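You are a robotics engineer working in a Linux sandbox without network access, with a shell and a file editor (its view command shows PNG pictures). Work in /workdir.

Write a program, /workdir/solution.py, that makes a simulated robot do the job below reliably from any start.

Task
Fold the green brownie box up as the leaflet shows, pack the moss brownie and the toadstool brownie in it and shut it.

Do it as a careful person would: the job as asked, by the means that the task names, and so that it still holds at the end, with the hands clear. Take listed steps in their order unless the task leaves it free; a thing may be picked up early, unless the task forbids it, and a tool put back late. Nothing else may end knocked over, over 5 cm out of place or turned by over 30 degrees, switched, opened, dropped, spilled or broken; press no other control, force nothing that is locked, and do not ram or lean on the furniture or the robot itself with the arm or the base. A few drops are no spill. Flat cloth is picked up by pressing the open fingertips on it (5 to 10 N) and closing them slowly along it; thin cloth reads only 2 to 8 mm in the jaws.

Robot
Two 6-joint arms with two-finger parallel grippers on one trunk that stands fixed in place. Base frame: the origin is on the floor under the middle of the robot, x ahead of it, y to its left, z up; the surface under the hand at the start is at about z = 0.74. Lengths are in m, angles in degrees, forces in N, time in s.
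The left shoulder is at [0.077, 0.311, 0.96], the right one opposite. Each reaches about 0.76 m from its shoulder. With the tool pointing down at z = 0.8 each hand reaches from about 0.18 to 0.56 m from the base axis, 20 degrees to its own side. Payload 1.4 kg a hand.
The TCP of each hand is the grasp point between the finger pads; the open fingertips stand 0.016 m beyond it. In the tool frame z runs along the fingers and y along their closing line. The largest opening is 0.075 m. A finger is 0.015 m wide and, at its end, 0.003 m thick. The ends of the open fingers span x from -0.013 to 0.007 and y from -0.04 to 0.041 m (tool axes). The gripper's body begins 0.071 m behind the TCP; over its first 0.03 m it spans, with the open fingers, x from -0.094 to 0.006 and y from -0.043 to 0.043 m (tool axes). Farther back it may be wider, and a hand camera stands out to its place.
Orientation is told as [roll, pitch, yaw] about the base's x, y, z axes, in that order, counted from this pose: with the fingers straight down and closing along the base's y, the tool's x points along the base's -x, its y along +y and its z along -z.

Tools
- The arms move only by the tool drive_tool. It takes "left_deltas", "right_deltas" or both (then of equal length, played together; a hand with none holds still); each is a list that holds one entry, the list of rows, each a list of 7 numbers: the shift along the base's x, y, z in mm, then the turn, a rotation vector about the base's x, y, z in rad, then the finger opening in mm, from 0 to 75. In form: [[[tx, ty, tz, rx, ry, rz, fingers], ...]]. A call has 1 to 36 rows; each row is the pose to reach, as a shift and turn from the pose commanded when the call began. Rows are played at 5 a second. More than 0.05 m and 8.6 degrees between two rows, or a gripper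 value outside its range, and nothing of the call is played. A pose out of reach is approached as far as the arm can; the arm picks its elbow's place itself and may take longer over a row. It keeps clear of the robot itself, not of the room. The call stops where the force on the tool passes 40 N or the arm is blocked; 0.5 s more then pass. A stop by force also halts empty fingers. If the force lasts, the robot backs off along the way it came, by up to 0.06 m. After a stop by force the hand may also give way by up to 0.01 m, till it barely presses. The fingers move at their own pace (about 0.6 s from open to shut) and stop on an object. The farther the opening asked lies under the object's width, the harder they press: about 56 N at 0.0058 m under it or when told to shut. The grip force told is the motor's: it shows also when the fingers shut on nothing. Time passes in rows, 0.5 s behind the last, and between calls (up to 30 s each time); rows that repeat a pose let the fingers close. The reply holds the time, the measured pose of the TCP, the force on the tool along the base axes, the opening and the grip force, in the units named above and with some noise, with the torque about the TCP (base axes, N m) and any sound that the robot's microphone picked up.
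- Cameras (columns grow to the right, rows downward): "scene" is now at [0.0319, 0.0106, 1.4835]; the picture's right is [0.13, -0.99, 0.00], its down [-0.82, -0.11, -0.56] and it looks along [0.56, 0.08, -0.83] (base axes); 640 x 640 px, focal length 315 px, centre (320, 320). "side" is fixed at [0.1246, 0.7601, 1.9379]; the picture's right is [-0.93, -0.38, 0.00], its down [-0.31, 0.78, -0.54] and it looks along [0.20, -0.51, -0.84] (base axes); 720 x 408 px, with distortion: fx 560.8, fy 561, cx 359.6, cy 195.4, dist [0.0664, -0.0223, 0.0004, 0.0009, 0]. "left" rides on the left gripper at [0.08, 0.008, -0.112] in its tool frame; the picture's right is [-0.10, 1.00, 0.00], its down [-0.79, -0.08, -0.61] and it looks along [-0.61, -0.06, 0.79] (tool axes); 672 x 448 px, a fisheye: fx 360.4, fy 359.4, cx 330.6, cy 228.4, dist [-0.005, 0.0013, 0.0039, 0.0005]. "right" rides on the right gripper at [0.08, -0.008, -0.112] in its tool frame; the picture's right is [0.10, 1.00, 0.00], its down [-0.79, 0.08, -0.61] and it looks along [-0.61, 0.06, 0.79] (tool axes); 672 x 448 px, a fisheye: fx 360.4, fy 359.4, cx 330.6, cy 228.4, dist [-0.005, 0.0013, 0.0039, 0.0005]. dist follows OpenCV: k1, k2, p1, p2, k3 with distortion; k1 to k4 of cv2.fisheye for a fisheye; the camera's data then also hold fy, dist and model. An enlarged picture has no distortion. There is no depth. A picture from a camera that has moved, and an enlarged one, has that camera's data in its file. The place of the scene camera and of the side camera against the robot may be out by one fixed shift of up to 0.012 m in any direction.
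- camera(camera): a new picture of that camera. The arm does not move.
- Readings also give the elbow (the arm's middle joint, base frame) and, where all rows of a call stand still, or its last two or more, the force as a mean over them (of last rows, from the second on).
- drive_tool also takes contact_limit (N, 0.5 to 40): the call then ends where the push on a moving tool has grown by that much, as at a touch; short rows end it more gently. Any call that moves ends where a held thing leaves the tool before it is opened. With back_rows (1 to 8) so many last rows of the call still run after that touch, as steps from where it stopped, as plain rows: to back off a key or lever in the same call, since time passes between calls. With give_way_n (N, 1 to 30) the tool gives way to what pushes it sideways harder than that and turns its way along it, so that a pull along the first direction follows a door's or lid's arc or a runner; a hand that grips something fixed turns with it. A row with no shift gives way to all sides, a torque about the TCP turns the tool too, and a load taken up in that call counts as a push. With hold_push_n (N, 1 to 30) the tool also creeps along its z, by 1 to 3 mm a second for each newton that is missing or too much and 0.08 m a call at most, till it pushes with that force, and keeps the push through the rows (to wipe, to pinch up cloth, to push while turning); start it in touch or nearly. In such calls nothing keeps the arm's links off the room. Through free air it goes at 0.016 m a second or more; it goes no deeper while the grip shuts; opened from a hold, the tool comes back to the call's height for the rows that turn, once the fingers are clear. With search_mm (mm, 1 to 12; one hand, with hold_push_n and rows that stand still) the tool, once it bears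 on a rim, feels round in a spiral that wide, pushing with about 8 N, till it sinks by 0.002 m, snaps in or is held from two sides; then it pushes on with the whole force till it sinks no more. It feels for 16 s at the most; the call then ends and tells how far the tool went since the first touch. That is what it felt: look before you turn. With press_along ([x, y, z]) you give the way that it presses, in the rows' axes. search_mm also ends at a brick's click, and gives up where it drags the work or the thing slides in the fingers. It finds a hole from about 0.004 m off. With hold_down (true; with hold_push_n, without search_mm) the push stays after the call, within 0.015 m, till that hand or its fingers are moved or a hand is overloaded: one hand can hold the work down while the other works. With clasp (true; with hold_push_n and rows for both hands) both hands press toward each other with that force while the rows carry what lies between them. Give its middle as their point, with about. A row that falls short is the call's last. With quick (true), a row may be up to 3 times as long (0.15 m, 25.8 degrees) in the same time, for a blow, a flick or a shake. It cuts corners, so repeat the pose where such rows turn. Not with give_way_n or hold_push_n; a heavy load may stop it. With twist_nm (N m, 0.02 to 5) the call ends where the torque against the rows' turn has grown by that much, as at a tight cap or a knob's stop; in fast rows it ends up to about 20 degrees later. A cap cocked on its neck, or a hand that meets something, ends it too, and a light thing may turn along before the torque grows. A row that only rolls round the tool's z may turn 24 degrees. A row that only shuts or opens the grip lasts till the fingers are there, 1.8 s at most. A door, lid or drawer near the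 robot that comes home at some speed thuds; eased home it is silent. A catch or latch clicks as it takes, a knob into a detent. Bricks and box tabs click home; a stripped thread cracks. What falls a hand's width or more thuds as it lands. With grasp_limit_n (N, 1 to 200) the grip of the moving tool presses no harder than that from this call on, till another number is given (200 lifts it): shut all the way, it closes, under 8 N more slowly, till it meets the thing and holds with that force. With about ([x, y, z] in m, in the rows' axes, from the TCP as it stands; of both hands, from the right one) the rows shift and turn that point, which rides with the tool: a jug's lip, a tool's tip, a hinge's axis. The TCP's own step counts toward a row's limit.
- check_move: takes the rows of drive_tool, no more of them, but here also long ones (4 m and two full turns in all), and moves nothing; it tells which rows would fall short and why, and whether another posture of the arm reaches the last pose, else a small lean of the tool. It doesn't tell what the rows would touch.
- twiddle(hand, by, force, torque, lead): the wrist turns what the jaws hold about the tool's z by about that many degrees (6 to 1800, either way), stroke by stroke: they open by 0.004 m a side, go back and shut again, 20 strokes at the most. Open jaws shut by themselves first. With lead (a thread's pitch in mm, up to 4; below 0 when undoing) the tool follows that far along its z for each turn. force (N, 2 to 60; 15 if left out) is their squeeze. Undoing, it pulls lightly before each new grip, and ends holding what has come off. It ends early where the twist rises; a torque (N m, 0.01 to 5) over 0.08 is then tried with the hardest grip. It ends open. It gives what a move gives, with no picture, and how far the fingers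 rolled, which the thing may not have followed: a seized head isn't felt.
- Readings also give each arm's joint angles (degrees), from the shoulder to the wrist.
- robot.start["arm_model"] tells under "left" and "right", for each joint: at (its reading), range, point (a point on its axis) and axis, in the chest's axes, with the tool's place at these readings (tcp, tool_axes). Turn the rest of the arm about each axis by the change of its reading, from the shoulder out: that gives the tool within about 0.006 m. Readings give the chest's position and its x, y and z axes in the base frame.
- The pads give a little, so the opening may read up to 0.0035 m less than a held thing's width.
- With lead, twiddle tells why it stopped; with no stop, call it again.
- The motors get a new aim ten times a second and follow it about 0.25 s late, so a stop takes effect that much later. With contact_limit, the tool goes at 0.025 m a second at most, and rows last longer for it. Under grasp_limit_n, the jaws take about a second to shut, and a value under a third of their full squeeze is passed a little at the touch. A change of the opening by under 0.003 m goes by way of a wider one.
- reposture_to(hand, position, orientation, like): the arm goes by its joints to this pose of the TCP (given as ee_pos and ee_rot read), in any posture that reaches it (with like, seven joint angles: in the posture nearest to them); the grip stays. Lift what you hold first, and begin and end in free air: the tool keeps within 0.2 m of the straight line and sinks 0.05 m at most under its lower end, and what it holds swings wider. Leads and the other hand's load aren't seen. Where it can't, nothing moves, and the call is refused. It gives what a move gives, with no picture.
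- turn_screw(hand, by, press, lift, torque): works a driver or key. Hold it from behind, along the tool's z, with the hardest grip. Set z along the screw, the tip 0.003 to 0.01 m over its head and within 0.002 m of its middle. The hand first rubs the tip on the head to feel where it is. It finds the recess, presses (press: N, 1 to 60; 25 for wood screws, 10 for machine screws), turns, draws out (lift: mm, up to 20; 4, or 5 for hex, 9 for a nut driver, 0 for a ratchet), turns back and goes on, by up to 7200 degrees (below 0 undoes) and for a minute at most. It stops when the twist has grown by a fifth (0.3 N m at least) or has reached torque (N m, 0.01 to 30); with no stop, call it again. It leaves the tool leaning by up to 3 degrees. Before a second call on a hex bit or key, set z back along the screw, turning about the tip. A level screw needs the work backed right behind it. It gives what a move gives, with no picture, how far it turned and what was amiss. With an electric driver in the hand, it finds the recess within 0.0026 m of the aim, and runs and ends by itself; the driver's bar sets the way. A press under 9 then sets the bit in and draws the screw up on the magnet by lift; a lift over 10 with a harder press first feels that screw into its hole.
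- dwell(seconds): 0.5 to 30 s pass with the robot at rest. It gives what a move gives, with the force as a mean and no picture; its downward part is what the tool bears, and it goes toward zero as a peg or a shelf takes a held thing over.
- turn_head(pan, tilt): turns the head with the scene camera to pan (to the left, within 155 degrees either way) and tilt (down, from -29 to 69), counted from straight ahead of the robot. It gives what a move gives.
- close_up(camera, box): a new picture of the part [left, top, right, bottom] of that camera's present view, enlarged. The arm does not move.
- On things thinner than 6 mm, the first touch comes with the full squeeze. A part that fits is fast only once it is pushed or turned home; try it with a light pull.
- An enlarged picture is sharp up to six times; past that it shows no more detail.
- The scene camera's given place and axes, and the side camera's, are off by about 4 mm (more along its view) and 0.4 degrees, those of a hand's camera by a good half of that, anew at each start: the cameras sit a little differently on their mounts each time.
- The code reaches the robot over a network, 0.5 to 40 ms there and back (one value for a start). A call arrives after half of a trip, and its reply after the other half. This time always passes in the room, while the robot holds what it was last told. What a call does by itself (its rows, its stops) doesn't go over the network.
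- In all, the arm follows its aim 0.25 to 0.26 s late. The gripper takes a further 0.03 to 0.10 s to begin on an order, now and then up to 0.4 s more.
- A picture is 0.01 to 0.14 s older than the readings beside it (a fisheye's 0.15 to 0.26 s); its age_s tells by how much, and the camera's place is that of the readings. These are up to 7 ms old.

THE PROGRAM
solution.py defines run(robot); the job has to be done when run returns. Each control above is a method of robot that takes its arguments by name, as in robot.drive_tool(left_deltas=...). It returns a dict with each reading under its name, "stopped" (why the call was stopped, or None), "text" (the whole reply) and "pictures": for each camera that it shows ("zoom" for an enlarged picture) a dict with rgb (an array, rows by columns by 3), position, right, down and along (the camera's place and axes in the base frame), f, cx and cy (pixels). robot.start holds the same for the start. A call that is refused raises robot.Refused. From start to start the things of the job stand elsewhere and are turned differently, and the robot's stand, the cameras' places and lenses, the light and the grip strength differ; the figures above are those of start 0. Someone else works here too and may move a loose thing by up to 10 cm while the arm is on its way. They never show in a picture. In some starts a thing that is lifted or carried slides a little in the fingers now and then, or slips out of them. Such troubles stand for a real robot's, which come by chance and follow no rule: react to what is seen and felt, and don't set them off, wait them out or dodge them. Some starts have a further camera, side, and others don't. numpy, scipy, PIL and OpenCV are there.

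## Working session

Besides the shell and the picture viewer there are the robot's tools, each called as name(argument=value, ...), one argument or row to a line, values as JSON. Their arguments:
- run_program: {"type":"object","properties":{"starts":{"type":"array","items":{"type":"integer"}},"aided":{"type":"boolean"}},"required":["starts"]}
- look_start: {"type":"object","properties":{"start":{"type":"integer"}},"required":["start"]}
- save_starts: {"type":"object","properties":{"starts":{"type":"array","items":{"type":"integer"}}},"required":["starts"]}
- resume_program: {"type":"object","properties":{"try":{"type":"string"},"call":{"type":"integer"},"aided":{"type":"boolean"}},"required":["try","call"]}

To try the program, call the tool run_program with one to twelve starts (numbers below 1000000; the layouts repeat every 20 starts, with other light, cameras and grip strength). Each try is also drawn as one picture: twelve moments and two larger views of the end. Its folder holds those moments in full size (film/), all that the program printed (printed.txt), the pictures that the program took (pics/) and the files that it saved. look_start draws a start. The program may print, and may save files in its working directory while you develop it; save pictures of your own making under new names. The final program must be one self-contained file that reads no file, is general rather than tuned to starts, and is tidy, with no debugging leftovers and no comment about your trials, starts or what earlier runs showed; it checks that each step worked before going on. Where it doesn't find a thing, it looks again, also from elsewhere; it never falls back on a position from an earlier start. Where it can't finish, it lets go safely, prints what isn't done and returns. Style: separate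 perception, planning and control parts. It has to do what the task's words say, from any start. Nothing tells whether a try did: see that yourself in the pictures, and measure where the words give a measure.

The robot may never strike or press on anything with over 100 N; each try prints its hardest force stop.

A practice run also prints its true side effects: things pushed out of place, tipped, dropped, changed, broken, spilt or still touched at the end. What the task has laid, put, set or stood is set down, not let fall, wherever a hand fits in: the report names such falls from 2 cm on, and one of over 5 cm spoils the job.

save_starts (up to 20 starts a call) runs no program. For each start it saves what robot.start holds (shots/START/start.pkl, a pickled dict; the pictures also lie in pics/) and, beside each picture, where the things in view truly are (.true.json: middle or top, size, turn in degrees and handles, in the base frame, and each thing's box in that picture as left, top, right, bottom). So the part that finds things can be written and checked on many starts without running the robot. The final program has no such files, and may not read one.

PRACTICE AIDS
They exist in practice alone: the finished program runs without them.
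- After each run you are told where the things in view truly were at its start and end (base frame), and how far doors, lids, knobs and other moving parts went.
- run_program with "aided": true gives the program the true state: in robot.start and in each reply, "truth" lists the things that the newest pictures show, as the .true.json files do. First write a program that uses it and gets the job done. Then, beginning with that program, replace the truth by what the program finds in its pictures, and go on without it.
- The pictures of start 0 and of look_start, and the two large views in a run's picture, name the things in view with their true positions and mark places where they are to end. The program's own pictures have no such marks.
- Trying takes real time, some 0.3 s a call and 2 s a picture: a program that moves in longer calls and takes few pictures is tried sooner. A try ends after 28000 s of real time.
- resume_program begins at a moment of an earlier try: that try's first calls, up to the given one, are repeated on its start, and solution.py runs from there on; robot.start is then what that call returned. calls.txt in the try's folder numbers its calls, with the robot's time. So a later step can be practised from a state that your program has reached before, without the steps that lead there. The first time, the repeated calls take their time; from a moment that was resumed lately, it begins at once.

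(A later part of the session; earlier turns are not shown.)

```bash
cd /workdir; cat dev/src/c_planning.py
```

```text
# ====================================================== planning ======================================================
# Poses of the tool in the card's frame, unless a base is given.

BLANK_SPOTS = {"near side": on_table(408, -215, -6), "far side": on_table(372, -215, 0)}
TRAY_SPOT, TRAY_YAW, WING_YAW = (400, -110), -3, -35


class Step:
    """A pose to pass, with the jaws' opening and the force that the tool's point `at` is to put on the work."""

    def __init__(self, T, gap=None, push=(0, 0, 0), at=TIP, rows=1):
        self.T, self.gap, self.push, self.at, self.rows = T, gap, np.asarray(push, float), np.asarray(at, float), rows

    def placed(self, base):
        return Step(base @ self.T, self.gap, base[:3, :3] @ self.push, self.at, self.rows)


def at(point, R, local=TIP):
    """The pose with orientation R that has the tool's point `local` at `point`."""
    return pose(R, np.asarray(point, float) - R @ np.asarray(local, float))


def pad_at(point, R, toward, gap):
    """Likewise for the tip of the finger that lies toward the given direction."""
    return at(point, R, TIP + np.sign(R[:, 1] @ toward) * gap / 2 * Y)


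def aimed(azimuth, tilt, spin):
    """Fingers tilted from straight down toward an azimuth, and spun about their own axis."""
    return turn(Z, azimuth) @ turn(Y, -tilt) @ turn(Z, spin) @ TOOL_DOWN


def leaning(about_x, about_y, spin=0):
    return turn(Y, about_y) @ turn(X, about_x) @ turn(Z, spin) @ TOOL_DOWN


def tool_axes(across, along):
    return np.column_stack([across, np.cross(along, across), along])


def lifted(T, height):
    return shift(0, 0, height) @ T


def backed(T, distance):
    return T @ shift(0, 0, -distance)


def between(states, step=6):
    """States filled in between the given ones, without the first."""
    return np.vstack([np.linspace(a, b, int(np.abs(np.subtract(b, a)).max() / step) + 2)[1:]
                      for a, b in zip(states, states[1:])])


def comfortable(hand, T):
    """Whether the arm reaches this pose with room to spare and clear of the robot's platform."""
    points = np.vstack(arm_solids(hand, T, 75)[:11])
    return joint_margin(hand, T) > 6 and (points - PLATFORM.max(0))[:, ::2].max(1).min() > 30


def parked(hand):
    return at([270, 430 if hand == "left" else -450, 920], TOOL_DOWN)


def tray_at(yaw, tilt):
    """The tray at its work spot, tipped forward over its front edge."""
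    return on_table(*TRAY_SPOT, yaw) @ about([0, HALF + CARD / 2, 0], X, -tilt)


def blank_presser(base, goal):
    """Both open fingertips on the blank, where the right arm can follow it to the goal."""
    midway = blend(base, goal, 0.5)
    options = []
    for tilt in (0, 10, 20, 30):
        for point in ((0, -30, CARD), (45, -30, CARD), (-25, -100, CARD), (25, -100, CARD)):
            azimuth = bearing(apply(midway, point) - SHOULDER["right"]) - bearing(midway[:3, 0])
            options.append(at(point, aimed(azimuth, tilt, 0)))
    return max(options, key=lambda T: sum(comfortable("right", lifted(B @ T, z)) for B in (base, goal) for z in (0, 40)))


def drag_stages(base, goal):
    """Card only turns under the fingertips while it slides, so a short drag with a turn goes out and back."""
    distance, angle = apart(base, goal)
    if angle < 3 or distance > 5 * angle:
        return [goal]
    midway = blend(base, goal, 0.5)
    outward = unit(bearing(midway[:3, 3] - SHOULDER["right"]))
    return [shift(*-min(50, 20 + 2 * angle) * outward, 0) @ midway, goal]


def side_pinch(name, height):
    """Open jaws astride a flat side, the outer tip on the table; gives the pose and that tip in the tool's frame."""
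    outward = PANELS[name][1][0]
    R = turn(Z, 90 - 90 * outward) @ turn(Y, 5) @ turn(Z, 90 * outward) @ TOOL_DOWN
    outer = TIP + np.sign(R[0, 1] * outward) * 37.5 * Y
    return at([outward * (HALF + WALL + 5), -25, height], R, outer), outer


SIDE_PUSHER = {"far side": "right", "near side": "left"}
BASE_HOLD = {"left": at([-25, 25, CARD], aimed(-60, 36, -90)), "right": at([22, -28, CARD], leaning(25, 4, 90))}
WALL_HOLD = at([10, 183, CARD], aimed(-85, 40, 90))


def side_pusher(name, angle, radius=50, force=0):
    """One finger's pad behind a side that stands at this angle."""
    outward, (c, s) = PANELS[name][1][0], unit(angle)
    if name == "far side":
        R, y = leaning(20, 10, 90), -25
    else:
        R, y = leaning(-35, np.interp(angle, [20, 110], [-12, -30]), -90), 28
    gap = np.interp(angle, [30, 90], [75, 28])
    T = pad_at([outward * (HALF + radius * c), y, radius * s + 2.5], R, outward * X, gap)
    return Step(T, gap, force * np.array([-outward * s, 0, c]))


def ear_grip(name, side_angle, ear_angle, depth=20, facing=None):
    """Jaws over an ear's upper edge, turned as for the ear's angle `facing` if that is given."""
    side, (_, end) = PANELS[name][:2]
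    outward = PANELS[side][1][0]
    flat = at([outward * (132.5 - depth), end * 110, CARD / 2], tool_axes(outward * end * Y, -outward * X))
    T, turned = (panel_poses(np.eye(4), {side: side_angle, name: angle})[name] @ flat
                 for angle in (ear_angle, ear_angle if facing is None else facing))
    return at(apply(T, TIP), turned[:3, :3])


def side_grip(depth):
    """Jaws over the upper edge of the near side, which stands upright."""
    return at([-HALF, -25, WALL + CARD / 2 - depth], leaning(30, -0.7, 90))


def wall_roller(wall, roll, lean, gap=0, x=10, force=0, pull=0):
    """A fingertip behind the inner wall: `wall` is the front wall's angle, `roll` that of the two creases above it."""
    heading = wall + roll
    crease = np.array([HALF, CARD / 2]) + WALL * unit(wall) + 6.6 * unit(wall + roll / 2)
    point = crease + 61 * unit(heading) - 17 * unit(max(heading, 103 - lean)) + 4 * unit(heading - 90)
    return Step(pad_at([x, *point], leaning(-lean, -25), -Y, gap), gap, [0, *force * unit(heading + 90) + [pull, 0]])


def wall_roll():
    """The sides lean in a little. So the inner wall is laid level, drawn outward till its narrower part drops
    between them, and pushed back in like a wedge before it is rolled down."""
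    level = [wall_roller(*state, force=4) for state in ((90, 50, 45, 45), (91, 72, 40, 70), (91, 92, 36, 75))]
    drawn = [wall_roller(wall, 185 - wall, 35, 75, force=6, pull=3) for wall in (76, 60)]
    wedged = [wall_roller(*state, force=5) for state in ((70, 120, 33, 72), (82, 118, 30, 63), (91, 120, 24, 51))]
    return level + drawn + wedged + [wall_roller(*state, force=4) for state in ((91, 135, 18, 44), (91, 150, 12, 34))]


def wall_grip(height, y=68.3):
    """Jaws astride the rolled front wall."""
    return at([-10, y, height], leaning(0, -18))


def wing_grip(name, angles):
    """Jaws on a wing's free end."""
    outward, (c, s) = PANELS[name][1][0], unit(-3 if name == "far wing" else 8)
    R = tool_axes(-np.array([outward * c, s, 0]), np.array([-outward * s, c, 0]))
    return panel_poses(np.eye(4), angles)[name] @ at([outward * 111, -236, CARD / 2], R)


def flap_grip(angles):
    c, s = unit(20)
    return panel_poses(np.eye(4), angles)["flap"] @ at([0, -294.5, CARD / 2], tool_axes([-c, s, 0], [s, c, 0]))


def brownie_grip(brownie, tilt, roll=0):
    """Jaws on a brownie's long sides, leaning toward its +y end."""
    return brownie @ at([0, 10, 7], leaning(-tilt, roll, -90))


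def brownie_pick(brownie):
    """The brownie's pose with +y toward the left shoulder, and the least tilt and roll with which the arm reaches."""
    if brownie[:3, 1] @ (SHOULDER["left"] - brownie[:3, 3]) < 0:
        brownie = brownie @ pose(turn(Z, 180))
    for _, tilt, roll in sorted((t + 4 * abs(r), t, r) for t in range(18, 48, 2) for r in range(-15, 16, 3)):
        if all(joint_margin("left", lifted(brownie_grip(brownie, tilt, roll), z)) > 6 for z in (0, 40)):
            return brownie, tilt, roll
    raise Stumble("the brownie is out of reach")


BERTHS = {"moss brownie": shift(-29, -7, CARD) @ pose(turn(Y, 3)),
          "toadstool brownie": shift(30, -7, CARD) @ pose(turn(Y, -6))}


def upper_tip_at(y, z, slope, way, gap, x, lean=-10):
    """Fingers one above the other, pointing along way * y and down by `slope`."""
    return at([x, y, z], turn(X, way * (90 - slope)) @ turn(Y, lean) @ TOOL_DOWN, TIP + way * gap / 2 * Y)


def lid_pusher(wall, lid, slope, gap, off, force=0):
    """The upper fingertip behind the lid; the lower one ends up behind the back wall."""
    outward = unit(270 - wall - lid)
    point = np.array([-HALF, CARD / 2]) + WALL * unit(180 - wall) + 40 * unit(180 - wall - lid) + off * outward
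    return Step(upper_tip_at(*point, slope, 1, gap, 15), gap, [0, *-force * outward], rows=4)


LID_RAISE = [(60, 8, 25, 36, 4.5), (80, 18, 30, 46, 4.5), (90, 30, 35, 52, 4), (90, 45, 41, 52, 3), (90, 57, 45, 52, 2)]


def fence(y):
    """Shut fingers before the front wall."""
    return upper_tip_at(y, 35, 25, -1, 0, 0)


def flap_pusher(y, z, force=0):
    """The upper fingertip on the flap; pushed home, the lower one meets the front wall."""
    return Step(upper_tip_at(y, z, 16, -1, 75, 0), 75, force * np.array([0, -1, -0.2]), rows=3)


def flap_tuck(angles):
    """The upper fingertip swings the flap in over the front wall, and then takes it down behind that wall."""
    hinge = apply(panel_poses(np.eye(4), angles)["flap"], [0, -PANELS["flap"][2], CARD / 2])[1:]
    first = 180 - angles["back wall"] - angles["lid"] - angles["flap"]
    arc = [np.maximum(hinge + 29 * unit(heading), [52, 0]) for heading in np.linspace(first + 25, -78, 5)]
    return [flap_pusher(*point, force) for point, force in zip([*arc, (52, 88), (52, 78)], (0, 1, 3, 4, 5, 5, 5))]


def lid_presser(z):
    return upper_tip_at(40, z, 60, -1, 0, 0, -15)


def joint_path(hand, poses):
    """Poses that lead from each of the given ones to the next by the joints."""
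    path = []
    for A, B in zip(poses, poses[1:]):
        first, last = inverse_kinematics(hand, A), inverse_kinematics(hand, B)
        count = int(max(*np.divide(apart(A, B), [35, 7]), np.abs(last - first).max() / 8)) + 1
        path += [tool_pose(hand, q) for q in np.linspace(first, last, count + 1)[1:]]
    return path


def route(hand, start, goal, height, gap):
    """Steps that rise to the height over the table, cross by the joints and come down to the goal."""
    def raised(T, level):
        return leaned_within_reach(hand, lifted(T, max(0, level - apply(T, TIP)[2])))

    def column(T):
        return [raised(T, z) for z in np.arange(TABLE + height, apply(T, TIP)[2] + 5, -30)[::-1]]

    up, down = column(start), column(goal)[::-1] + [goal]
    across = [raised(T, TABLE + height) for T in joint_path(hand, [(up or [start])[-1], down[0]])[:-1]]
    return [Step(T) for T in up] + [Step(T, gap) for T in across + down]
```

```bash
cd /workdir; cat dev/src/b_perception.py
```

```text
# ===================================================== perception =====================================================

def sample(image, pixels):
    grid = np.float32(np.clip(pixels, -9, 9999)).reshape(len(pixels), -1, 2)
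    return cv2.remap(image, grid, None, cv2.INTER_LINEAR).reshape(pixels.shape[:-1] + image.shape[2:])


class View:
    """A picture with its camera's model, its hues, and the part of it that the robot doesn't hide."""

    def __init__(self, camera, picture, tools, gaps, tint=None):
        self.camera, self.picture, self.tool = camera, picture, tools.get(camera)
        self.frame = pose(np.column_stack([picture[k] for k in ("right", "down", "along")]),
                          1000 * np.asarray(picture["position"]))
        rgb = cv2.GaussianBlur(picture["rgb"].astype(np.float32), (0, 0), 0.8) + 3
        hues = np.log(rgb[..., 1:2] / rgb[..., ::2])  # green over red, green over blue
        self.tint = self._tint(hues) if tint is None else tint
        self.hues = hues - self.tint
        self.green = np.clip(self.hues[..., 0] / 0.2, 0, 1)
        self.clear = np.zeros(self.green.shape, np.uint8)
        self.clear[3:-3, 3:-3] = 1
        for hand in HANDS:
            solids = arm_solids(hand, tools[hand], gaps[hand])
            self._hide(*((solids[:9], 3) if hand == camera else (solids, 12)))
        if camera == "scene":
            self._hide([PLATFORM], 10)

    def pixels(self, points):
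        """Where points given in the camera's frame show."""
        p, depth = self.picture, points[..., 2:]
        if p.get("model") == "fisheye":
            radius = np.linalg.norm(points[..., :2], axis=-1, keepdims=True) + 1e-9
            angle = np.arctan2(radius, depth)
            depth = radius / (angle * np.polyval([*p["dist"][::-1], 1], np.minimum(angle, 1.4) ** 2))
        return points[..., :2] / np.maximum(depth, 1e-3) * [p["f"], p.get("fy", p["f"])] + [p["cx"], p["cy"]]

    def _tint(self, hues):
        """The colour cast, read off the robot's own grey parts."""
        across = np.linspace(-1, 1, 25)
        if self.tool is None:
            points = block(100 + 35 * across, 150 * across, (893,))
        else:
            points = apply(self.tool, block(-15 + 15 * across, 35 * across, (-71,)))
        return np.median(sample(hues, self.pixels(apply(inv(self.frame), points))), axis=0)

    def _hide(self, solids, margin):
        for solid in solids:
            points = apply(inv(self.frame), solid)
            points = points[points[:, 2] > 15]
            if len(points) > 2:
                grown = self.pixels(points[:, None] + margin * block((-1, 1), (-1, 1), (0,))).reshape(-1, 2)
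                cv2.fillConvexPoly(self.clear, cv2.convexHull(np.int32(np.clip(grown, -5000, 5000))), 0)


def best_match(view, frame, likeness, centre, reach, step, shapes):
    """Slides shapes over a level plane, by up to `reach` from the centre, to where the picture is most like them.

    frame is the camera's pose, likeness runs from 0 to 1 over the picture, and shapes maps a yaw to polygons round
    the origin. Gives the share of the best shape that is borne out, and its pose."""
    size = int(max(np.abs(p).max() for polygons in shapes.values() for p in polygons) / step) + 6
    offsets = step * np.arange(-int(reach / step) - size, int(reach / step) + size + 1)
    grid = centre + np.dstack([*np.meshgrid(offsets, offsets), np.zeros((len(offsets),) * 2)])
    evidence = sample(np.float32((2 * likeness - 1) * view.clear), view.pixels(apply(inv(frame), grid)))
    best = (-np.inf, None)
    for yaw, polygons in shapes.items():
        fine = np.zeros((8 * size + 4,) * 2, np.uint8)
        for polygon in polygons:
            cv2.fillPoly(fine, [np.int32(64 * (polygon / step + size) + 24)], 1, shift=4)
        inside, grown = (cv2.resize(np.float32(m), None, fx=0.25, fy=0.25, interpolation=cv2.INTER_AREA)
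                         for m in (fine, cv2.distanceTransform(1 - fine, cv2.DIST_L2, 5) < 14))
        scores = cv2.matchTemplate(evidence, 2 * inside - grown, cv2.TM_CCORR) / grown.sum()
        _, score, _, (column, row) = cv2.minMaxLoc(scores)
        if score > best[0]:
            best = (score, pose(turn(Z, yaw), grid[row + size, column + size]))
    return best


def match_card(view, frame, base, angles, reach, yaws):
    """Searches the table round the base's pose for the card's silhouette."""
    eye, shapes = frame[:3, 3], {}
    for yaw in bearing(base[:3, 0]) + np.asarray(yaws):
        outlines = panel_outlines(on_table(*base[:2, 3], yaw), angles)
        shapes[yaw] = [(eye + (p - eye) * (eye[2] - TABLE) / (eye[2] - p[:, 2:]))[:, :2] - base[:2, 3] for p in outlines]
    likeness = view.green * (view.hues[..., 1] < 0.55)
    return best_match(view, frame, likeness, flattened(base)[:3, 3], reach, 5, shapes)


def match_brownie(view, frame, name, top, reach, step, yaws):
    """Searches round the point `top` for a brownie's icing; the pose's x runs along its short side."""
    over_red, over_blue = np.moveaxis(view.hues, 2, 0)
    if name == "moss brownie":
        likeness = np.clip((over_blue - 0.28) / 0.2, 0, 1) * np.clip(1 - np.abs(over_red - 0.13) / 0.2, 0, 0.5) * 2
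    else:
        dots = int(view.picture["f"] * 9 / np.linalg.norm(frame[:3, 3] - top)) | 1
        likeness = cv2.morphologyEx(np.clip((-over_red - 0.35) / 0.25, 0, 1) * (over_blue < 0.3), cv2.MORPH_CLOSE,
                                    cv2.getStructuringElement(cv2.MORPH_ELLIPSE, (dots, dots)))
    corners = np.array([(-1, -1), (1, -1), (1, 1), (-1, 1)]) * BROWNIE[:2] / 2
    shapes = {yaw: [corners @ turn(Z, yaw)[:2, :2].T] for yaw in yaws}
    return best_match(view, frame, likeness, np.asarray(top, float), reach, step, shapes)


def match_fingertip(view, corners, way):
    """By how many pixels a finger's outline shows off these corners (in the tool's frame), and how clearly."""
    corners = view.pixels(apply(inv(view.frame) @ view.tool, corners))
    pixels = np.vstack([np.linspace(a, b, 9)[1:-1] for a, b in zip(corners, corners[1:])])
    along = np.repeat(np.diff(corners, axis=0), 7, axis=0)
    normals = along[:, ::-1] * [way, -way] / np.linalg.norm(along, axis=1, keepdims=True)
    light = np.sqrt(cv2.GaussianBlur(np.float32(view.picture["rgb"][..., 1]), (0, 0), 1))
    offsets = block(np.arange(-20, 20.1, 0.5), np.arange(-20, 20.1, 0.5), (0,))[:, :2]
    slopes = sample(np.dstack(np.gradient(light)[::-1]), pixels + offsets[:, None])
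    scores = np.sqrt(np.maximum(0, (slopes * normals).sum(2))).mean(1)
    return offsets[scores.argmax()], scores.max()


def card_solids():
    """Per panel its bounding planes and which of them are green rather than a cut rim; points along all edges."""
    planes, green = np.zeros((len(PANELS), 10, 4)), np.ones((len(PANELS), 10), bool)
    planes[..., 3], edges = -1, []
    for k, (name, (_, _, _, outline)) in enumerate(PANELS.items()):
        sides = ConvexHull(outline).equations
        creases = [(*way, offset) for n, (parent, way, offset, _) in PANELS.items() if parent and name in (n, parent)]
        planes[k, :2 + len(sides)] = [(0, 0, 1, -CARD), (0, 0, -1, 0), *np.insert(sides, 2, 0, axis=1)]
        green[k, 2:2 + len(sides)] = [any(np.allclose(side * [s, s, -s], c) for c in creases for s in (1, -1))
                                      for side in sides]
        for a, b in zip(np.array(outline), np.roll(outline, -1, 0)):
            length = np.linalg.norm(b - a)
            count = int(length / 4.5)
            edges += [(k, *(a + (b - a) * (i + 0.5) / count), z, *(b - a) / length, 0)
                      for i in range(count) for z in (0, CARD)]
    edges = np.array(edges)
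    return planes, green, edges[:, 0].astype(int), edges[:, 1:4], edges[:, 4:]


PLANES, GREEN_PLANES, EDGE_PANEL, EDGE_POINTS, EDGE_TANGENTS = card_solids()


def cast(frames, rays):
    """For rays from the origin: how far along each the card is met, and whether it is green there."""
    normals = PLANES[..., :3] @ frames[:, :3, :3].transpose(0, 2, 1)
    heights = PLANES[..., 3] - (normals @ frames[:, :3, 3:])[..., 0]
    rates = np.float32(normals) @ np.float32(rays.T)
    rates[rates == 0] = 1e-9
    crossings = -np.float32(heights)[..., None] / rates
    entries = np.where(rates < 0, crossings, np.float32(-np.inf))
    depth = entries.max(1)
    depth[(depth < 0) | (depth > np.where(rates > 0, crossings, np.float32(np.inf)).min(1))] = np.inf
    panel, ray = depth.argmin(0), np.arange(len(rays))
    depth = depth[panel, ray]
    return depth, GREEN_PLANES[panel, entries[panel, :, ray].argmax(1)] & np.isfinite(depth)


def green_borders(view, frames):
    """Points of the card's edges where the picture should pass from green to something else.

    frames are the panels' poses in the camera's frame. Gives panel numbers, points, pixels and outward normals."""
    R = frames[EDGE_PANEL, :3, :3]
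    points = (R @ EDGE_POINTS[..., None])[..., 0] + frames[EDGE_PANEL, :3, 3]
    tangents = (R @ EDGE_TANGENTS[..., None])[..., 0]
    pixels = view.pixels(points)
    along = view.pixels(points + tangents) - pixels
    stretch, distance = np.linalg.norm(along, axis=1), np.linalg.norm(points, axis=1)
    keep = (points[:, 2] > 10) & (sample(view.clear, pixels) > 0) & (stretch * distance > 0.15 * view.picture["f"])
    panel, points, pixels, distance = EDGE_PANEL[keep], points[keep], pixels[keep], distance[keep]
    aside = np.cross(tangents[keep], points)
    aside *= (1.3 * distance / view.picture["f"] / np.linalg.norm(aside, axis=1))[:, None]
    depth, green = (np.split(a, 3) for a in cast(frames, np.vstack([points, points + aside, points - aside])))
    normals = (along[keep] / stretch[keep, None])[:, ::-1] * [1, -1]
    normals *= np.where((((view.pixels(points + aside) - pixels) * normals).sum(1) > 0) == green[2], 1, -1)[:, None]
    keep = (green[1] != green[2]) & (depth[0] > 1 - 2 / distance)
    return panel[keep], points[keep], pixels[keep], normals[keep]


class CardFit:
    """Fits the card to the green borders of one picture, from a first guess of the unknowns x.

    place(x) gives the panels' poses in the camera's frame; the unknowns are scaled to be standard normal."""
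    SHARE = 6.0     # so many neighbouring edge points count as one measurement
    CLUTTER = 0.15  # strength of a border that is as likely chance as not
    INSET = 0.7     # pixels by which the border shows inside the card

    def __init__(self, view, place, guess):
        self.view, self.place, self.x = view, place, np.array(guess, float)
        self.slope = np.float32(np.dstack(np.gradient(view.green)[::-1]) * view.clear[..., None])
        self.covariance, self.found, self.score = np.eye(len(guess)), np.zeros(0, bool), -np.inf
        for scatter, tries, widths in ((1.0, 50, (10, 5, 2.5)), (0.35, 20, (5, 2.5, 1.5)), (0, 1, (2.5, 1.5))):
            self._improve(scatter, tries, widths)

    def _improve(self, scatter, tries, widths):
        frames = self.place(self.x)
        panel, points, pixels, normals = green_borders(self.view, frames)
        if len(panel) < 10:
            self.found, self.score = np.zeros(0, bool), -np.inf
            return
        J = np.zeros((len(panel), len(self.x)))
        for k, nudge in enumerate(0.01 * np.eye(len(self.x))):
            change = (self.place(self.x + nudge) @ np.linalg.inv(frames))[panel]
            moved = (change[:, :3, :3] @ points[..., None])[..., 0] + change[:, :3, 3]
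            J[:, k] = ((self.view.pixels(moved) - pixels) * normals).sum(1) / 0.01
        reach = int(min(110, 12 + 2.5 * scatter * np.percentile(np.linalg.norm(J, axis=1), 90)))
        offsets = np.arange(-reach, reach + 1) - self.INSET
        slope = sample(self.slope, pixels[:, None] + offsets[:, None] * normals[:, None])
        drop = np.maximum(0, -(slope * normals[:, None]).sum(2))
        drop *= (drop / (np.linalg.norm(slope, axis=2) + 1e-6)) ** 6
        steps = np.random.default_rng(0).normal(size=(tries, len(self.x)))
        steps *= scatter * np.sqrt(np.linspace(0, 1.5, tries))[:, None]
        rows = np.arange(len(J))
        for width in widths:
            mass = gaussian_filter1d(drop, width, mode="constant") * width * np.sqrt(2 * np.pi)
            pull = width ** 2 * np.gradient(np.log(mass + 1e-4), axis=1)
            for _ in range(5):
                moved = steps @ J.T
                index = np.clip(np.rint(moved), -reach, reach).astype(int)
                support = np.minimum(mass[rows, index + reach], 1) * (np.abs(moved) < reach)
                weights = support / (support + self.CLUTTER) / (self.SHARE * width ** 2)
                normal = (J.T * weights[:, None]) @ J + np.eye(len(self.x))
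                target = (weights * (index + pull[rows, index + reach])) @ J - self.x
                steps = np.linalg.solve(normal, target[..., None])[..., 0]
        scores = np.log((support + self.CLUTTER) / (3 * self.CLUTTER)).sum(1) / self.SHARE
        scores -= ((self.x + steps) ** 2).sum(1) / 2
        best = scores.argmax()
        self.x, self.covariance = self.x + steps[best], np.linalg.inv(normal[best])
        self.found, self.score = support[best] > 0.3, scores[best]

    def convincing(self):
        return self.found.sum() >= 25 and self.found.mean() > 0.55 and self.score > 0


class Belief:
    """The card's place and crease angles and the errors of the arms and cameras, in one Kalman filter."""
    PARTS = {"left": np.arange(12), "right": np.arange(12, 24), "scene": np.arange(24, 30), "slack": np.arange(30, 36),
             "card": np.arange(36, 42), "creases": np.arange(42, 42 + len(CREASES))}
    ARM = [0.8, 1.2, 1.5, 2.2, 1.5, 2.2, 1.8, 1.8, 3.2, 0.25, 0.25, 0.25]  # six joints, then the camera's mount
    DRIFT = np.array([0.05, 0.07, 0.12, 0.12, 0.06, 0.06])          # of the joints' errors, from picture to picture
    SLACK = np.array([0.6, 0.6, 0.6, 0.15, 0.15, 0.15])             # what else moves a camera in a single picture

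    def __init__(self):
        spreads = [*self.ARM, *self.ARM, 7, 7, 8, 0.4, 0.4, 0.4, *np.zeros(12), *np.full(len(CREASES), 0.3)]
        self.x, self.P, self.base = np.zeros(len(spreads)), np.diag(np.square(spreads)), None

    @property
    def angles(self):
        return dict(zip(CREASES, self.x[self.PARTS["creases"]]))

    def joint_errors(self, hand):
        return self.x[self.PARTS[hand][:6]]

    def put(self, base, slide, swing, lean=0.3):
        """The card is now at this pose, give or take so many millimetres, degrees of yaw and degrees of tilt."""
        self.base = base
        self._reset(self.PARTS["card"], 0, [slide, slide, 1.3 * lean, lean, lean, swing])

    def stir(self, slide, swing, lean=0.3):
        """The card lies on the table and may have slid."""
        self.base, card = flattened(self.base), self.PARTS["card"]
        self._reset(card[2:5], 0, [1.3 * lean, lean, lean])
        self.P[card, card] += np.square([slide, slide, 0, 0, 0, swing])

    def expect(self, angles, spread):
        self._reset(self.PARTS["creases"][[CREASES.index(name) for name in angles]], list(angles.values()), spread)

    def loosen(self, names, spread):
        index = self.PARTS["creases"][[CREASES.index(name) for name in names]]
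        self.P[index, index] += spread ** 2

    def _reset(self, index, mean, spread):
        self.P[index, :] = self.P[:, index] = 0
        self.P[index, index], self.x[index] = np.square(spread), mean

    def camera(self, view, x=None):
        """Where the view's camera truly is."""
        x = self.x if x is None else x
        errors, slack = x[self.PARTS[view.camera]], x[self.PARTS["slack"]]
        if view.tool is None:
            return twist(errors + slack * [1, 1, 1, 0, 0, 0], view.frame[:3, 3]) @ view.frame
        tool = tool_pose(view.camera, inverse_kinematics(view.camera, view.tool) + errors[:6])
        return twist(slack, tool[:3, 3]) @ tool @ inv(view.tool) @ view.frame @ twist(errors[6:])

    def sight_fingertips(self, view, gap):
        """Learns how a hand's camera sits on its mount from where the open fingertips show; tells if they did."""
        def shown(errors):
            camera = inv(view.tool) @ view.frame @ twist(errors)
            return view.pixels(apply(inv(camera), [corners[2] for corners in fingers])).ravel()

        fingers = [(FINGER_END + gap / 2 * Y) * [1, way, 1] for way in (-1, 1)]
        offsets, scores = zip(*(match_fingertip(view, corners, way) for corners, way in zip(fingers, (-1, 1))))
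        if min(scores) < 0.6 or abs(offsets[0][1] - offsets[1][1]) > 5:
            return False
        mount, H = self.PARTS[view.camera][6:], np.zeros((4, len(self.x)))
        H[:, mount] = np.transpose([shown(0.01 * e) - shown(0 * e) for e in np.eye(6)]) / 0.01
        gain = self.P @ H.T @ np.linalg.inv(H @ self.P @ H.T + 0.6 ** 2 * np.eye(4))
        self._correct(gain @ (np.ravel(offsets) - H @ self.x), gain @ H @ self.P)
        return True

    def _correct(self, change, certainty):
        self.x += change
        self.P -= certainty
        if self.base is not None:
            self.base = self.base @ twist(self.x[self.PARTS["card"]])
        self.x[self.PARTS["card"]] = self.x[self.PARTS["slack"]] = 0

    def absorb(self, view, loaded=False, guesses=()):
        """Learns from a picture if the card can be fitted to it; gives the fit. guesses: other likely crease angles."""
        card, creases = self.PARTS["card"], self.PARTS["creases"]
        self._reset(self.PARTS["slack"], 0, self.SLACK * (4 if loaded else 1))
        if view.tool is not None:
            joints = self.PARTS[view.camera][:6]
            self.P[joints, joints] += self.DRIFT ** 2

        def seen(x):
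            return inv(self.camera(view, x)) @ self.base @ twist(x[card])

        def place(u):
            change = L @ u
            angles = dict(zip(CREASES, self.x[creases] + change[6:]))
            return np.array(list(panel_poses(expected @ twist(change[:6]), angles).values()))

        expected, A = seen(self.x), np.zeros((6 + len(creases), len(self.x)))
        A[6:, creases] = np.eye(len(creases))
        for k in (*self.PARTS[view.camera], *self.PARTS["slack"], *card):
            D = inv(expected) @ seen(self.x + 0.01 * np.eye(len(self.x))[k])
            A[:6, k] = np.r_[D[:3, 3], np.degrees(rotvec(D[:3, :3]))] / 0.01
        L = np.linalg.cholesky(A @ self.P @ A.T + 1e-4 * np.eye(len(A)))
        hints = [np.linalg.solve(L, np.r_[np.zeros(6), [guess.get(n, a) - a for n, a in self.angles.items()]])
                 for guess in ({}, *guesses)]
        scatter = np.random.default_rng(1).normal(size=(2, len(A)))
        fit = max((CardFit(view, place, hint + jump) for hint in hints for jump in (0, *scatter, *-scatter)),
                  key=lambda candidate: candidate.score)
        if fit.convincing():
            gain = np.linalg.solve(L, A @ self.P).T
            self._correct(gain @ fit.x, gain @ (np.eye(len(A)) - fit.covariance) @ gain.T)
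        return fit


class Eyes:
    """Takes pictures and keeps the belief up to date with them."""
    HEAD = dict(pan=-3, tilt=62)
    TABLE_MIDDLE = on_table(430, -50, 0)

    def __init__(self, arms, belief):
        self.arms, self.belief, self.overview = arms, belief, None
        self.sighted = set()  # hands whose cameras have seen their own fingertips

    def _view(self, camera, picture, tint=None):
        return View(camera, picture, {h: self.arms.read(h) for h in HANDS}, {h: self.arms.gap(h) for h in HANDS}, tint)

    def view(self, camera):
        view = self._view(camera, self.arms.call("camera", camera=camera)["pictures"][camera])
        if camera in set(HANDS) - self.sighted and self.arms.gap(camera) > 70:
            if self.belief.sight_fingertips(view, self.arms.gap(camera)):
                self.sighted.add(camera)
        return view

    def face(self, pan=0):
        """Turns the head, so far from its usual place, and takes the whole scene."""
        self.arms.call("turn_head", pan=self.HEAD["pan"] + pan, tilt=self.HEAD["tilt"])
        self.arms.wait(0.5)
        self.overview = self.view("scene")
        return self.overview

    def close_up(self, points, margin=22):
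        pixels = self.overview.pixels(apply(inv(self.overview.frame), points))
        size = np.array(self.overview.green.shape[::-1])
        half = min(max(60, np.ptp(pixels, axis=0).max() / 2 + margin), size.min() / 2)
        middle = np.clip((pixels.min(0) + pixels.max(0)) / 2, half, size - half)
        box = [int(edge) for edge in (*middle - half, *middle + half)]
        reply = self.arms.call("close_up", camera="scene", box=box)
        return self._view("scene", reply["pictures"]["zoom"], self.overview.tint)

    def look(self, *cameras, guesses=()):
        """Measures the card with these cameras; if it isn't where it should be, searches for it."""
        self.arms.wait(0.5)  # a picture is older than the readings beside it
        views = [self.close_up(np.vstack(panel_outlines(self.belief.base, self.belief.angles))) if camera == "scene"
                 else self.view(camera) for camera in cameras]
        if self._absorb(views, guesses):
            return
        if self.belief.base[2, 2] < 0.99 or not self._search(self.view("scene"), self.belief.base, 140, 40, guesses):
            raise Stumble("the card isn't where it should be")
        self._absorb([view for view in views if view.camera != "scene"], guesses)

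    def _absorb(self, views, guesses):
        """Whether the views bear the belief out, or at least show too little of the card to speak against it."""
        fits = [self.belief.absorb(view, view.tool is not None and self.arms.loaded(view.camera), guesses)
                for view in views]
        return any(fit.convincing() for fit in fits) or all(len(fit.found) < 50 for fit in fits)

    def _search(self, view, near, reach, swing, guesses=()):
        share, base = match_card(view, self.belief.camera(view), near, self.belief.angles, reach,
                                 range(-swing, swing + 1, 4))
        if share < 0.2:
            return False
        self.belief.put(base, 10, 4)
        view = self.close_up(np.vstack(panel_outlines(base, self.belief.angles)))
        return self.belief.absorb(view, False, guesses).convincing()

    def find_card(self):
        """Searches the whole table, with the hands out of the way."""
        for pan in (0, -25, 25):
            if self._search(self.face(pan), self.TABLE_MIDDLE, 350, 180):
                return self.face() if pan else None
        raise Stumble("the card isn't to be seen")

    def find_brownie(self, name):
        """Searches the whole table; gives the pose of the middle of the brownie's underside."""
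        top = self.TABLE_MIDDLE[:3, 3] + [0, 120, BOARD + BROWNIE[2]]
        for pan in (0, 30, -25):
            view = self.face(pan)
            share, found = match_brownie(view, self.belief.camera(view), name, top, 400, 4, range(0, 180, 10))
            found = self.measure_brownie(self.close_up(found[None, :3, 3]), name, found) if share > 0.25 else None
            if found is not None:
                break
        if pan:
            self.face()
        if found is None:
            raise Stumble(f"the {name} isn't to be seen")
        return found

    def measure_brownie(self, view, name, near, reach=40):
        """The brownie's pose from a close picture, or None; it lies on the board, in the tray or on the table."""
        frame, yaw = self.belief.camera(view), bearing(near[:3, 0])
        share, found = match_brownie(view, frame, name, [*near[:2, 3], TABLE + BOARD + BROWNIE[2]], reach, 2,
                                     yaw + np.arange(-30, 31, 5))
        around = apply(found, block((-37, 37), range(-30, 31, 5), (-BROWNIE[2],)))
        pixels = view.pixels(apply(inv(frame), around))
        over_red, over_blue = sample(view.hues, pixels)[sample(view.clear, pixels) > 0].T
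        if share < 0.3 or not len(over_red):
            return None
        grey = np.mean((np.abs(over_red) < 0.08) & (np.abs(over_blue) < 0.12))
        ground = TABLE + (CARD if in_tray(self.belief.base, found) else BOARD if grey > 0.3 else 0)
        _, found = match_brownie(view, frame, name, [*found[:2, 3], ground + BROWNIE[2]], 14, 1,
                                 bearing(found[:3, 0]) + np.arange(-4, 4.1))
        return shift(0, 0, -BROWNIE[2]) @ found
```

```bash
cd /workdir; cat dev/src/d_control.py; cat dev/debug.py; cat dev/x1.py; cat dev/mk.py
```

```text
# ====================================================== control =======================================================

class Arms:
    """Drives the soft arms to true poses: makes up for their errors, their friction and their give under load."""
    STIFFNESS = np.radians([70.0, 70.0, 70.0, 25.0, 10.0, 10.0])  # N m for a degree of lag
    DEAD_BAND = np.array([0.35, 1.2, 1.0, 0.9, 0.8, 0.7])         # lag with which a joint comes to rest
    MOST_LAG, MOST_OFFSET = 9.0, 105.0                            # beyond these the robot takes the arm for blocked

    def __init__(self, robot, belief):
        self.robot, self.belief, self.reading = robot, belief, robot.start
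        self.aim = {h: self.read(h) for h in HANDS}
        self.opening = {h: self.gap(h) for h in HANDS}
        self.push = {h: np.zeros(3) for h in HANDS}
        self.band = {h: {1: self.DEAD_BAND.copy(), -1: -self.DEAD_BAND} for h in HANDS}
        self.heard, self.carrying = "", False

    def call(self, name, **arguments):
        try:
            reply = getattr(self.robot, name)(**arguments)
        except self.robot.Refused as refusal:
            raise Stumble(f"{name} was refused: {refusal}") from refusal
        if "left_ee_pos" in reply:
            self.reading = reply
        self.heard += str(reply.get("heard", ""))
        return reply

    def wait(self, seconds):
        self.call("dwell", seconds=seconds)

    def read(self, hand):
        R = Rotation.from_euler("xyz", self.reading[hand + "_ee_rot"], degrees=True).as_matrix() @ TOOL_DOWN
        return pose(R, 1000 * np.array(self.reading[hand + "_ee_pos"]))

    def joints(self, hand):
        return inverse_kinematics(hand, self.read(hand))

    def pose(self, hand):
        return tool_pose(hand, self.joints(hand) + self.belief.joint_errors(hand))

    def gap(self, hand):
        return 1000 * self.reading[hand + "_finger_gap"]

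    def force(self, hand):
        return np.array(self.reading[hand + "_contact_force"])

    def tip_moment(self, hand):
        return np.array(self.reading[hand + "_moment"]) - np.cross(self.read(hand)[:3, :3] @ TIP, self.force(hand)) / 1000

    def loaded(self, hand):
        return np.linalg.norm(self.push[hand]) > 5

    def move(self, pace=30.0, spin=6.0, free=True, **paths):
        """Plays each hand's steps, at most `pace` mm and `spin` degrees a row; `free` says that it touches nothing."""
        planned = {h: self._rows(h, steps, pace, spin) for h, steps in paths.items()}
        before = {h: self.joints(h) for h in paths}
        self._play({h: rows + rows[-1:] for h, (rows, _) in planned.items()})
        for h, (_, way) in planned.items():
            if free and not self.push[h].any():
                self._learn_friction(h, way, before[h])

    def reach(self, hand, T, gap=None, tolerance=2.0):
        """Moves through free air, and again while the fingertips are off by more than the tolerance."""
        for _ in range(3):
            self.move(**{hand: [Step(T, gap)]})
            if np.linalg.norm(apply(self.pose(hand), TIP) - apply(T, TIP)) < tolerance:
                return

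    def travel(self, height, **goals):
        """goals: hand -> (pose, opening)."""
        self.move(46, 8.2, **{h: route(h, self.pose(h), T, height, gap) for h, (T, gap) in goals.items()})

    def swing(self, hand, poses, gap=None):
        self.move(46, 8.2, **{hand: [Step(T, gap) for T in joint_path(hand, [self.pose(hand), *poses])]})

    def press(self, hand, force, rows=4):
        """Presses straight down from where the hand is; with no force it takes the load off."""
        self.move(free=False, **{hand: [Step(self.pose(hand), push=-force * Z, rows=rows)]})

    def slide(self, hand, goal, force):
        """Slides to the goal while it presses down; leads the aim on till the friction gives."""
        way = (goal - self.pose(hand))[:3, 3] * [1, 1, 0]
        way /= np.linalg.norm(way)
        push, aim = force * (0.45 * way - Z), goal
        self.move(15, **{hand: [Step(self.pose(hand), push=push), Step(aim, push=push)]})
        for _ in range(4):
            short = (goal - self.pose(hand))[:3, 3] * [1, 1, 0]
            if short @ way < 6:
                break
            aim = shift(*short) @ aim
            self.move(15, **{hand: [Step(aim, push=push, rows=2)]})

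    def nudge(self, hand, axis, degrees):
        """Turns the aim about the fingertips, whatever the load."""
        self._play({hand: [(about(apply(self.aim[hand], TIP), axis, degrees) @ self.aim[hand], self.opening[hand])]})

    def jaws(self, hand, gap, limit=None, rows=3):
        self._play({hand: [(self.aim[hand], gap)] * rows}, **({"grasp_limit_n": limit} if limit else {}))
        return self.gap(hand)

    def _rows(self, hand, steps, pace, spin):
        """The aims for the steps, and the way that each joint goes last."""
        T, gap, push, rest = self.pose(hand), self.opening[hand], self.push[hand], self.joints(hand)
        low, high = self.band[hand][-1], self.band[hand][1]
        lead = np.clip(inverse_kinematics(hand, self.aim[hand]) - rest, low, high) * (not push.any())
        rows, way = [], np.zeros(6)
        for step in steps:
            count = int(np.ceil(max(step.rows, *np.divide(apart(T, step.T), [pace, spin]))))
            end_gap = gap if step.gap is None else step.gap
            for s in np.arange(1, count + 1) / count:
                here = blend(T, step.T, s)
                q = inverse_kinematics(hand, here) - self.belief.joint_errors(hand)
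                moves = np.abs(q - rest) > 0.12
                way = np.where(moves, np.sign(q - rest), way)
                lead = np.where(moves, np.where(q > rest, high, low), lead)
                rest = np.where(moves, q, rest)
                lag = joint_torques(hand, q, push + (step.push - push) * s, apply(here, step.at)) / self.STIFFNESS
                offset = apart(here, tool_pose(hand, q + lag))[0]
                lag /= max(1.0, abs(lag[1]) / self.MOST_LAG, offset / self.MOST_OFFSET)
                rows.append((tool_pose(hand, q + lead + lag), gap + (end_gap - gap) * s))
            T, gap, push = step.T, end_gap, step.push
        self.push[hand] = push
        return rows, way

    def _learn_friction(self, hand, way, before):
        q = self.joints(hand)
        lag = inverse_kinematics(hand, self.aim[hand]) - q
        for j in np.flatnonzero(way):
            side = int(way[j])
            band = self.band[hand][side]
            if abs(q[j] - before[j]) > 0.12 or side * lag[j] > side * band[j]:
                band[j] += 0.6 * (side * np.clip(side * lag[j], 0, 2.2 * self.DEAD_BAND[j]) - band[j])

    def _play(self, rows, **options):
        timeline = []
        for k in range(max(map(len, rows.values()))):
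            timeline += self._bridged({h: r[min(k, len(r) - 1)] for h, r in rows.items()}, timeline and timeline[-1])
        while timeline:
            chunk, timeline = timeline[:36], timeline[36:]
            wanted = {h: (self.aim[h], self.opening[h]) for h in HANDS}
            deltas = {h + "_deltas": [[self._delta(h, *row[h]) for row in chunk]] for h in chunk[0]}
            reply = self.call("drive_tool", **deltas, **options)
            cut = reply["stopped"] or next((f"{key}: {reply[key]}" for key in reply if "out of reach" in key), None)
            for h in chunk[0]:
                self.aim[h], self.opening[h] = chunk[-1][h]
            if not cut:
                continue
            self.aim = {h: self.read(h) for h in HANDS}
            row = re.search(r"row (\d+)", cut)
            if self.carrying or not row or "held thing left" not in cut:
                self.push = {h: np.zeros(3) for h in HANDS}
                self.opening.update({h: self.gap(h) for h in chunk[0] if self.opening[h] > self.gap(h)})
                raise Stumble(cut)
            rest = [{**wanted, **later} for later in chunk[int(row.group(1)) - 1:] + timeline]
            timeline = self._bridged(rest[0]) + rest[1:]

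    def _bridged(self, row, start=None):
        """The row, cut up into as many as the robot takes."""
        start = start or {h: (self.aim[h], self.opening[h]) for h in row}
        spans = np.array([apart(start[h][0], row[h][0]) for h in row])
        parts = int(np.ceil(max(1, (spans / [48.0, 8.3]).max())))
        return [{h: (blend(start[h][0], row[h][0], i / parts), row[h][1]) for h in row} for i in range(1, parts + 1)]

    def _delta(self, hand, T, gap):
        A = self.aim[hand]
        return [float(n) for n in (*T[:3, 3] - A[:3, 3], *rotvec(T[:3, :3] @ A[:3, :3].T), np.clip(gap, 0, 75))]


# ---- development only ----
import pickle, base64, traceback, sys, time, copy
def fm(v,n=0): return '('+' '.join(f'%.{n}f'%x for x in v)+')'
def ab(n): return {'near wing':'nw','far wing':'fw','front wall':'F','wall top':'T','inner wall':'I','back wall':'B'}.get(n) or ''.join(w[0] for w in n.split())
class Spy:
    def __init__(s,robot,n): s.r=robot; s.start=robot.start; s.n=n; s.Refused=robot.Refused; s.truth=[]; s.tn=-1; s.calls=[]; s.t=0
    def __getattr__(s,name):
        def f(**k):
            r=getattr(s.r,name)(**k); s.n+=1; s.t=r.get('clock',s.t)
            if 'heard' in r: log('  heard',r['heard'])
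            if r.get('stopped'): log('  stopped',r['stopped'][:150])
            t=r.get('truth')
            if t and r.get('pictures'): s.truth=t['things'] if isinstance(t,dict) else t; s.tn=s.n
            s.calls.append((s.n,name,k,{a:b for a,b in r.items() if a not in('pictures','truth','text')},where()))
            return r
        return f
def where():
    f=sys._getframe(); o=[]
    while f:
        if isinstance(f.f_locals.get('self'),Job) and f.f_code.co_name not in('run','attempt','move','<lambda>'): o.append('%s:%d'%(f.f_code.co_name,f.f_lineno))
        f=f.f_back
    return '>'.join(o[::-1])
def log(*a): LOG.write('%d %ds '%(SPY.n,SPY.t)+' '.join(map(str,a))+'\n'); LOG.flush()
def true_state():
    B,ang,oth=None,{},{}
    for t in SPY.truth:
        if t['name']=='green brownie box':
            R=turn(Z,t['yaw']-180)@turn(X,-t['tilt']); B=pose(R,np.array(t['centre'])*1000-R[:,2]*1.5)
        elif t['name'].startswith('green') and 'now' in t:
            n=t['name'][18:].replace('left','far').replace('right','near').replace('lid w','w').replace('lid f','f')
            if n in CREASES: ang[n]=t['now']
        elif t['name'].endswith(' brownie'): oth[t['name']]=t
    return B,ang,oth
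_absorb=Belief.absorb
def absorb(s,view,loaded=False,guesses=()):
    before=copy.deepcopy((s.x,s.P,s.base)); a0=s.angles; b0=s.base; t=time.process_time(); fit=_absorb(s,view,loaded,guesses); t=time.process_time()-t
    B,ang,_=view.truth; a=s.angles; sd=np.sqrt(np.diag(s.P)); sa=dict(zip(CREASES,sd[s.PARTS['creases']]))
    e='' if B is None else 'err%s%+.1f t%.0f/%.0f'%(fm((s.base-B)[:3,3]),(bearing(s.base[:3,0])-bearing(B[:3,0])+180)%360-180,np.degrees(np.arccos(min(1,s.base[2,2]))),np.degrees(np.arccos(B[2,2])))
    ch=' '.join('%s=%.0f~%.0f%s'%(ab(n),a[n],sa[n],'/%.0f'%ang[n] if n in ang else '') for n in CREASES if abs(a[n]-a0[n])>1.5 or abs(a[n]-ang.get(n,a[n]))>2.5 or sa[n]>3.5)
    log(' #%d'%view.n,view.camera[0].upper(),'ok' if fit.convincing() else 'NO','%d*%.2f'%(len(fit.found),fit.found.mean() if len(fit.found) else 0),'%s%.0f'%(fm(s.base[:2,3]),bearing(s.base[:3,0])),'mv%.0f'%apart(b0,s.base)[0],e,ch)
    VIEWS.append(dict(n=view.n,camera=view.camera,args=view.args,pic={k:v for k,v in view.picture.items() if k!='rgb'},before=before,after=copy.deepcopy((s.x,s.P,s.base)),loaded=loaded,guesses=guesses,truth=view.truth,ok=fit.convincing(),where=where(),cpu=t))
    return fit
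Belief.absorb=absorb
_view=Eyes._view
def view_(s,camera,picture,tint=None):
    v=_view(s,camera,picture,tint); v.n=SPY.n; v.truth=true_state(); v.args=({h:s.arms.read(h) for h in HANDS},{h:s.arms.gap(h) for h in HANDS},tint)
    ALL[v.n]=dict(camera=camera,args=v.args,pic={k:x for k,x in picture.items() if k!='rgb'},truth=v.truth,things=SPY.truth,x=s.belief.x.copy(),base=s.belief.base); return v
Eyes._view=view_
_look=Eyes.look
def look(s,*c,**k):
    log('look',where(),' '.join('%s g%.0f F%s'%(h[0],s.arms.gap(h),fm(s.arms.force(h))) for h in HANDS if s.arms.loaded(h) or s.arms.opening[h]==0)); return _look(s,*c,**k)
Eyes.look=look
_sf=Belief.sight_fingertips
def sf(s,view,gap):
    o=_sf(s,view,gap); log('  mount',view.camera,o,fm(s.x[s.PARTS[view.camera][6:]],1)); return o
Belief.sight_fingertips=sf
_mb=Eyes.measure_brownie
def mb(s,view,name,*a,**k):
    T=_mb(s,view,name,*a,**k); t=view.truth[2].get(name)
    log(' #%d'%view.n,name,None if T is None else fm(T[:3,3])+'%.0f'%(bearing(T[:3,0])%180),'true',t and fm(np.array(t['centre'])*1000-[0,0,10])+'%.0f t%d'%(t['yaw']%180,t['tilt'])); return T
Eyes.measure_brownie=mb
_jaws=Arms.jaws
def jaws(s,hand,gap,limit=None,rows=3):
    g0=s.gap(hand); g=_jaws(s,hand,gap,limit,rows); log('  jaws',hand,'%.1f->%.1f (%.0f,%s)'%(g0,g,gap,limit)); return g
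Arms.jaws=jaws
def dump(): pickle.dump(dict(views=VIEWS,states=STATES,calls=SPY.calls,all=ALL),open('log.pkl','wb'))
class Halt(BaseException): pass
_attempt=Job.attempt
def attempt(s,name,step,creases):
    if any(u in name for u in UNTIL): raise Halt
    v=s.eyes.overview
    STATES[SPY.n]=copy.deepcopy(dict(n=SPY.n,name=name,belief=s.belief.__dict__,arms={k:x for k,x in s.arms.__dict__.items() if k not in('robot','belief','reading')},job={k:x for k,x in s.__dict__.items() if k not in('belief','arms','eyes')},eyes={k:x for k,x in s.eyes.__dict__.items() if k not in('belief','arms','overview')},overview=v and (v.frame,v.tint,{k:x for k,x in v.picture.items() if k!='rgb'})))
    log('==',name); _attempt(s,name,step,creases); dump()
    log('=> ',' '.join('%s=%.0f'%(ab(n),a) for n,a in s.belief.angles.items() if abs(a)>2))
Job.attempt=attempt
_recover=Job.recover
def recover(s,*a):
    global TROUBLES
    log('!!',''.join(traceback.format_exception_only(*sys.exc_info()[:2])).strip()[:200],[f.name+':%d'%f.lineno for f in traceback.extract_tb(sys.exc_info()[2])][1:4]); TROUBLES+=1
    if TROUBLES>MAXT: raise Halt
    return _recover(s,*a)
Job.recover=recover
def run(robot):
    global LOG,SPY,VIEWS,STATES,ALL,TROUBLES
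    st=pickle.loads(base64.b64decode(STATE)) if STATE else None
    LOG=open('log.txt','w'); SPY=Spy(robot,st['n'] if st else 0); VIEWS=[]; STATES={}; ALL={}; TROUBLES=0
    job=Job(SPY)
    if st:
        job.belief.__dict__.update(st['belief']); job.arms.__dict__.update(st['arms']); job.__dict__.update(st['job']); job.eyes.__dict__.update(st['eyes'])
        if st['overview']:
            v=job.eyes.overview=View.__new__(View); v.frame,v.tint,v.picture=st['overview']; v.green=np.zeros((640,640)); v.camera='scene'; v.tool=None
    try: job.run()
    except Halt: print('halted')
    except Exception: log(traceback.format_exc()); print(traceback.format_exc()[-600:])
    log('end', 'left',fm(job.belief.joint_errors('left'),1),'right',fm(job.belief.joint_errors('right'),1)); dump()
_mv=Job.move
def mv(s,pace=30.0,spin=6.0,free=True,**p):
    if pace==7:
        for i,st in enumerate(p['left']):
            _mv(s,pace,spin,free,left=[st])
            if i in(2,4,5,6,7):
                s.eyes.view('left'); B,a,_=true_state(); log('roll',i,fm(apply(inv(s.belief.base)@s.arms.pose('left'),TIP)),fm(apply(st.T,TIP)),fm(s.arms.force('left')),' '.join('%s=%.1f'%(ab(n),v) for n,v in a.items() if v>1))
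    else: _mv(s,pace,spin,free,**p)
Job.move=mv
# mk.py [final] [until=a,b] [maxt=N] [from=RUN:CALL]
import sys,glob,os,pickle,base64
D=os.path.dirname(os.path.abspath(__file__)); o=dict((a.split('=')+[''])[:2] for a in sys.argv[1:])
s=''.join(open(f).read() for f in sorted(glob.glob(D+'/src/*.py')))
if 'final' not in o:
    st=b''
    if 'from' in o:
        r,c=o['from'].split(':'); S=pickle.load(open(glob.glob(f'{D}/../runs/{r}*')[0]+'/log.pkl','rb'))['states'][int(c)]; print(S['name']); st=base64.b64encode(pickle.dumps(S))
    s+=open(D+'/debug.py').read()+'UNTIL=%r; MAXT=%s; STATE=%r\n'%([u for u in o.get('until','').split(',') if u],o.get('maxt',3),st)
    if 'extra' in o: s+=open(D+'/'+o['extra']).read()
compile(s,'s','exec'); open(D+'/../solution.py','w').write(s)
```

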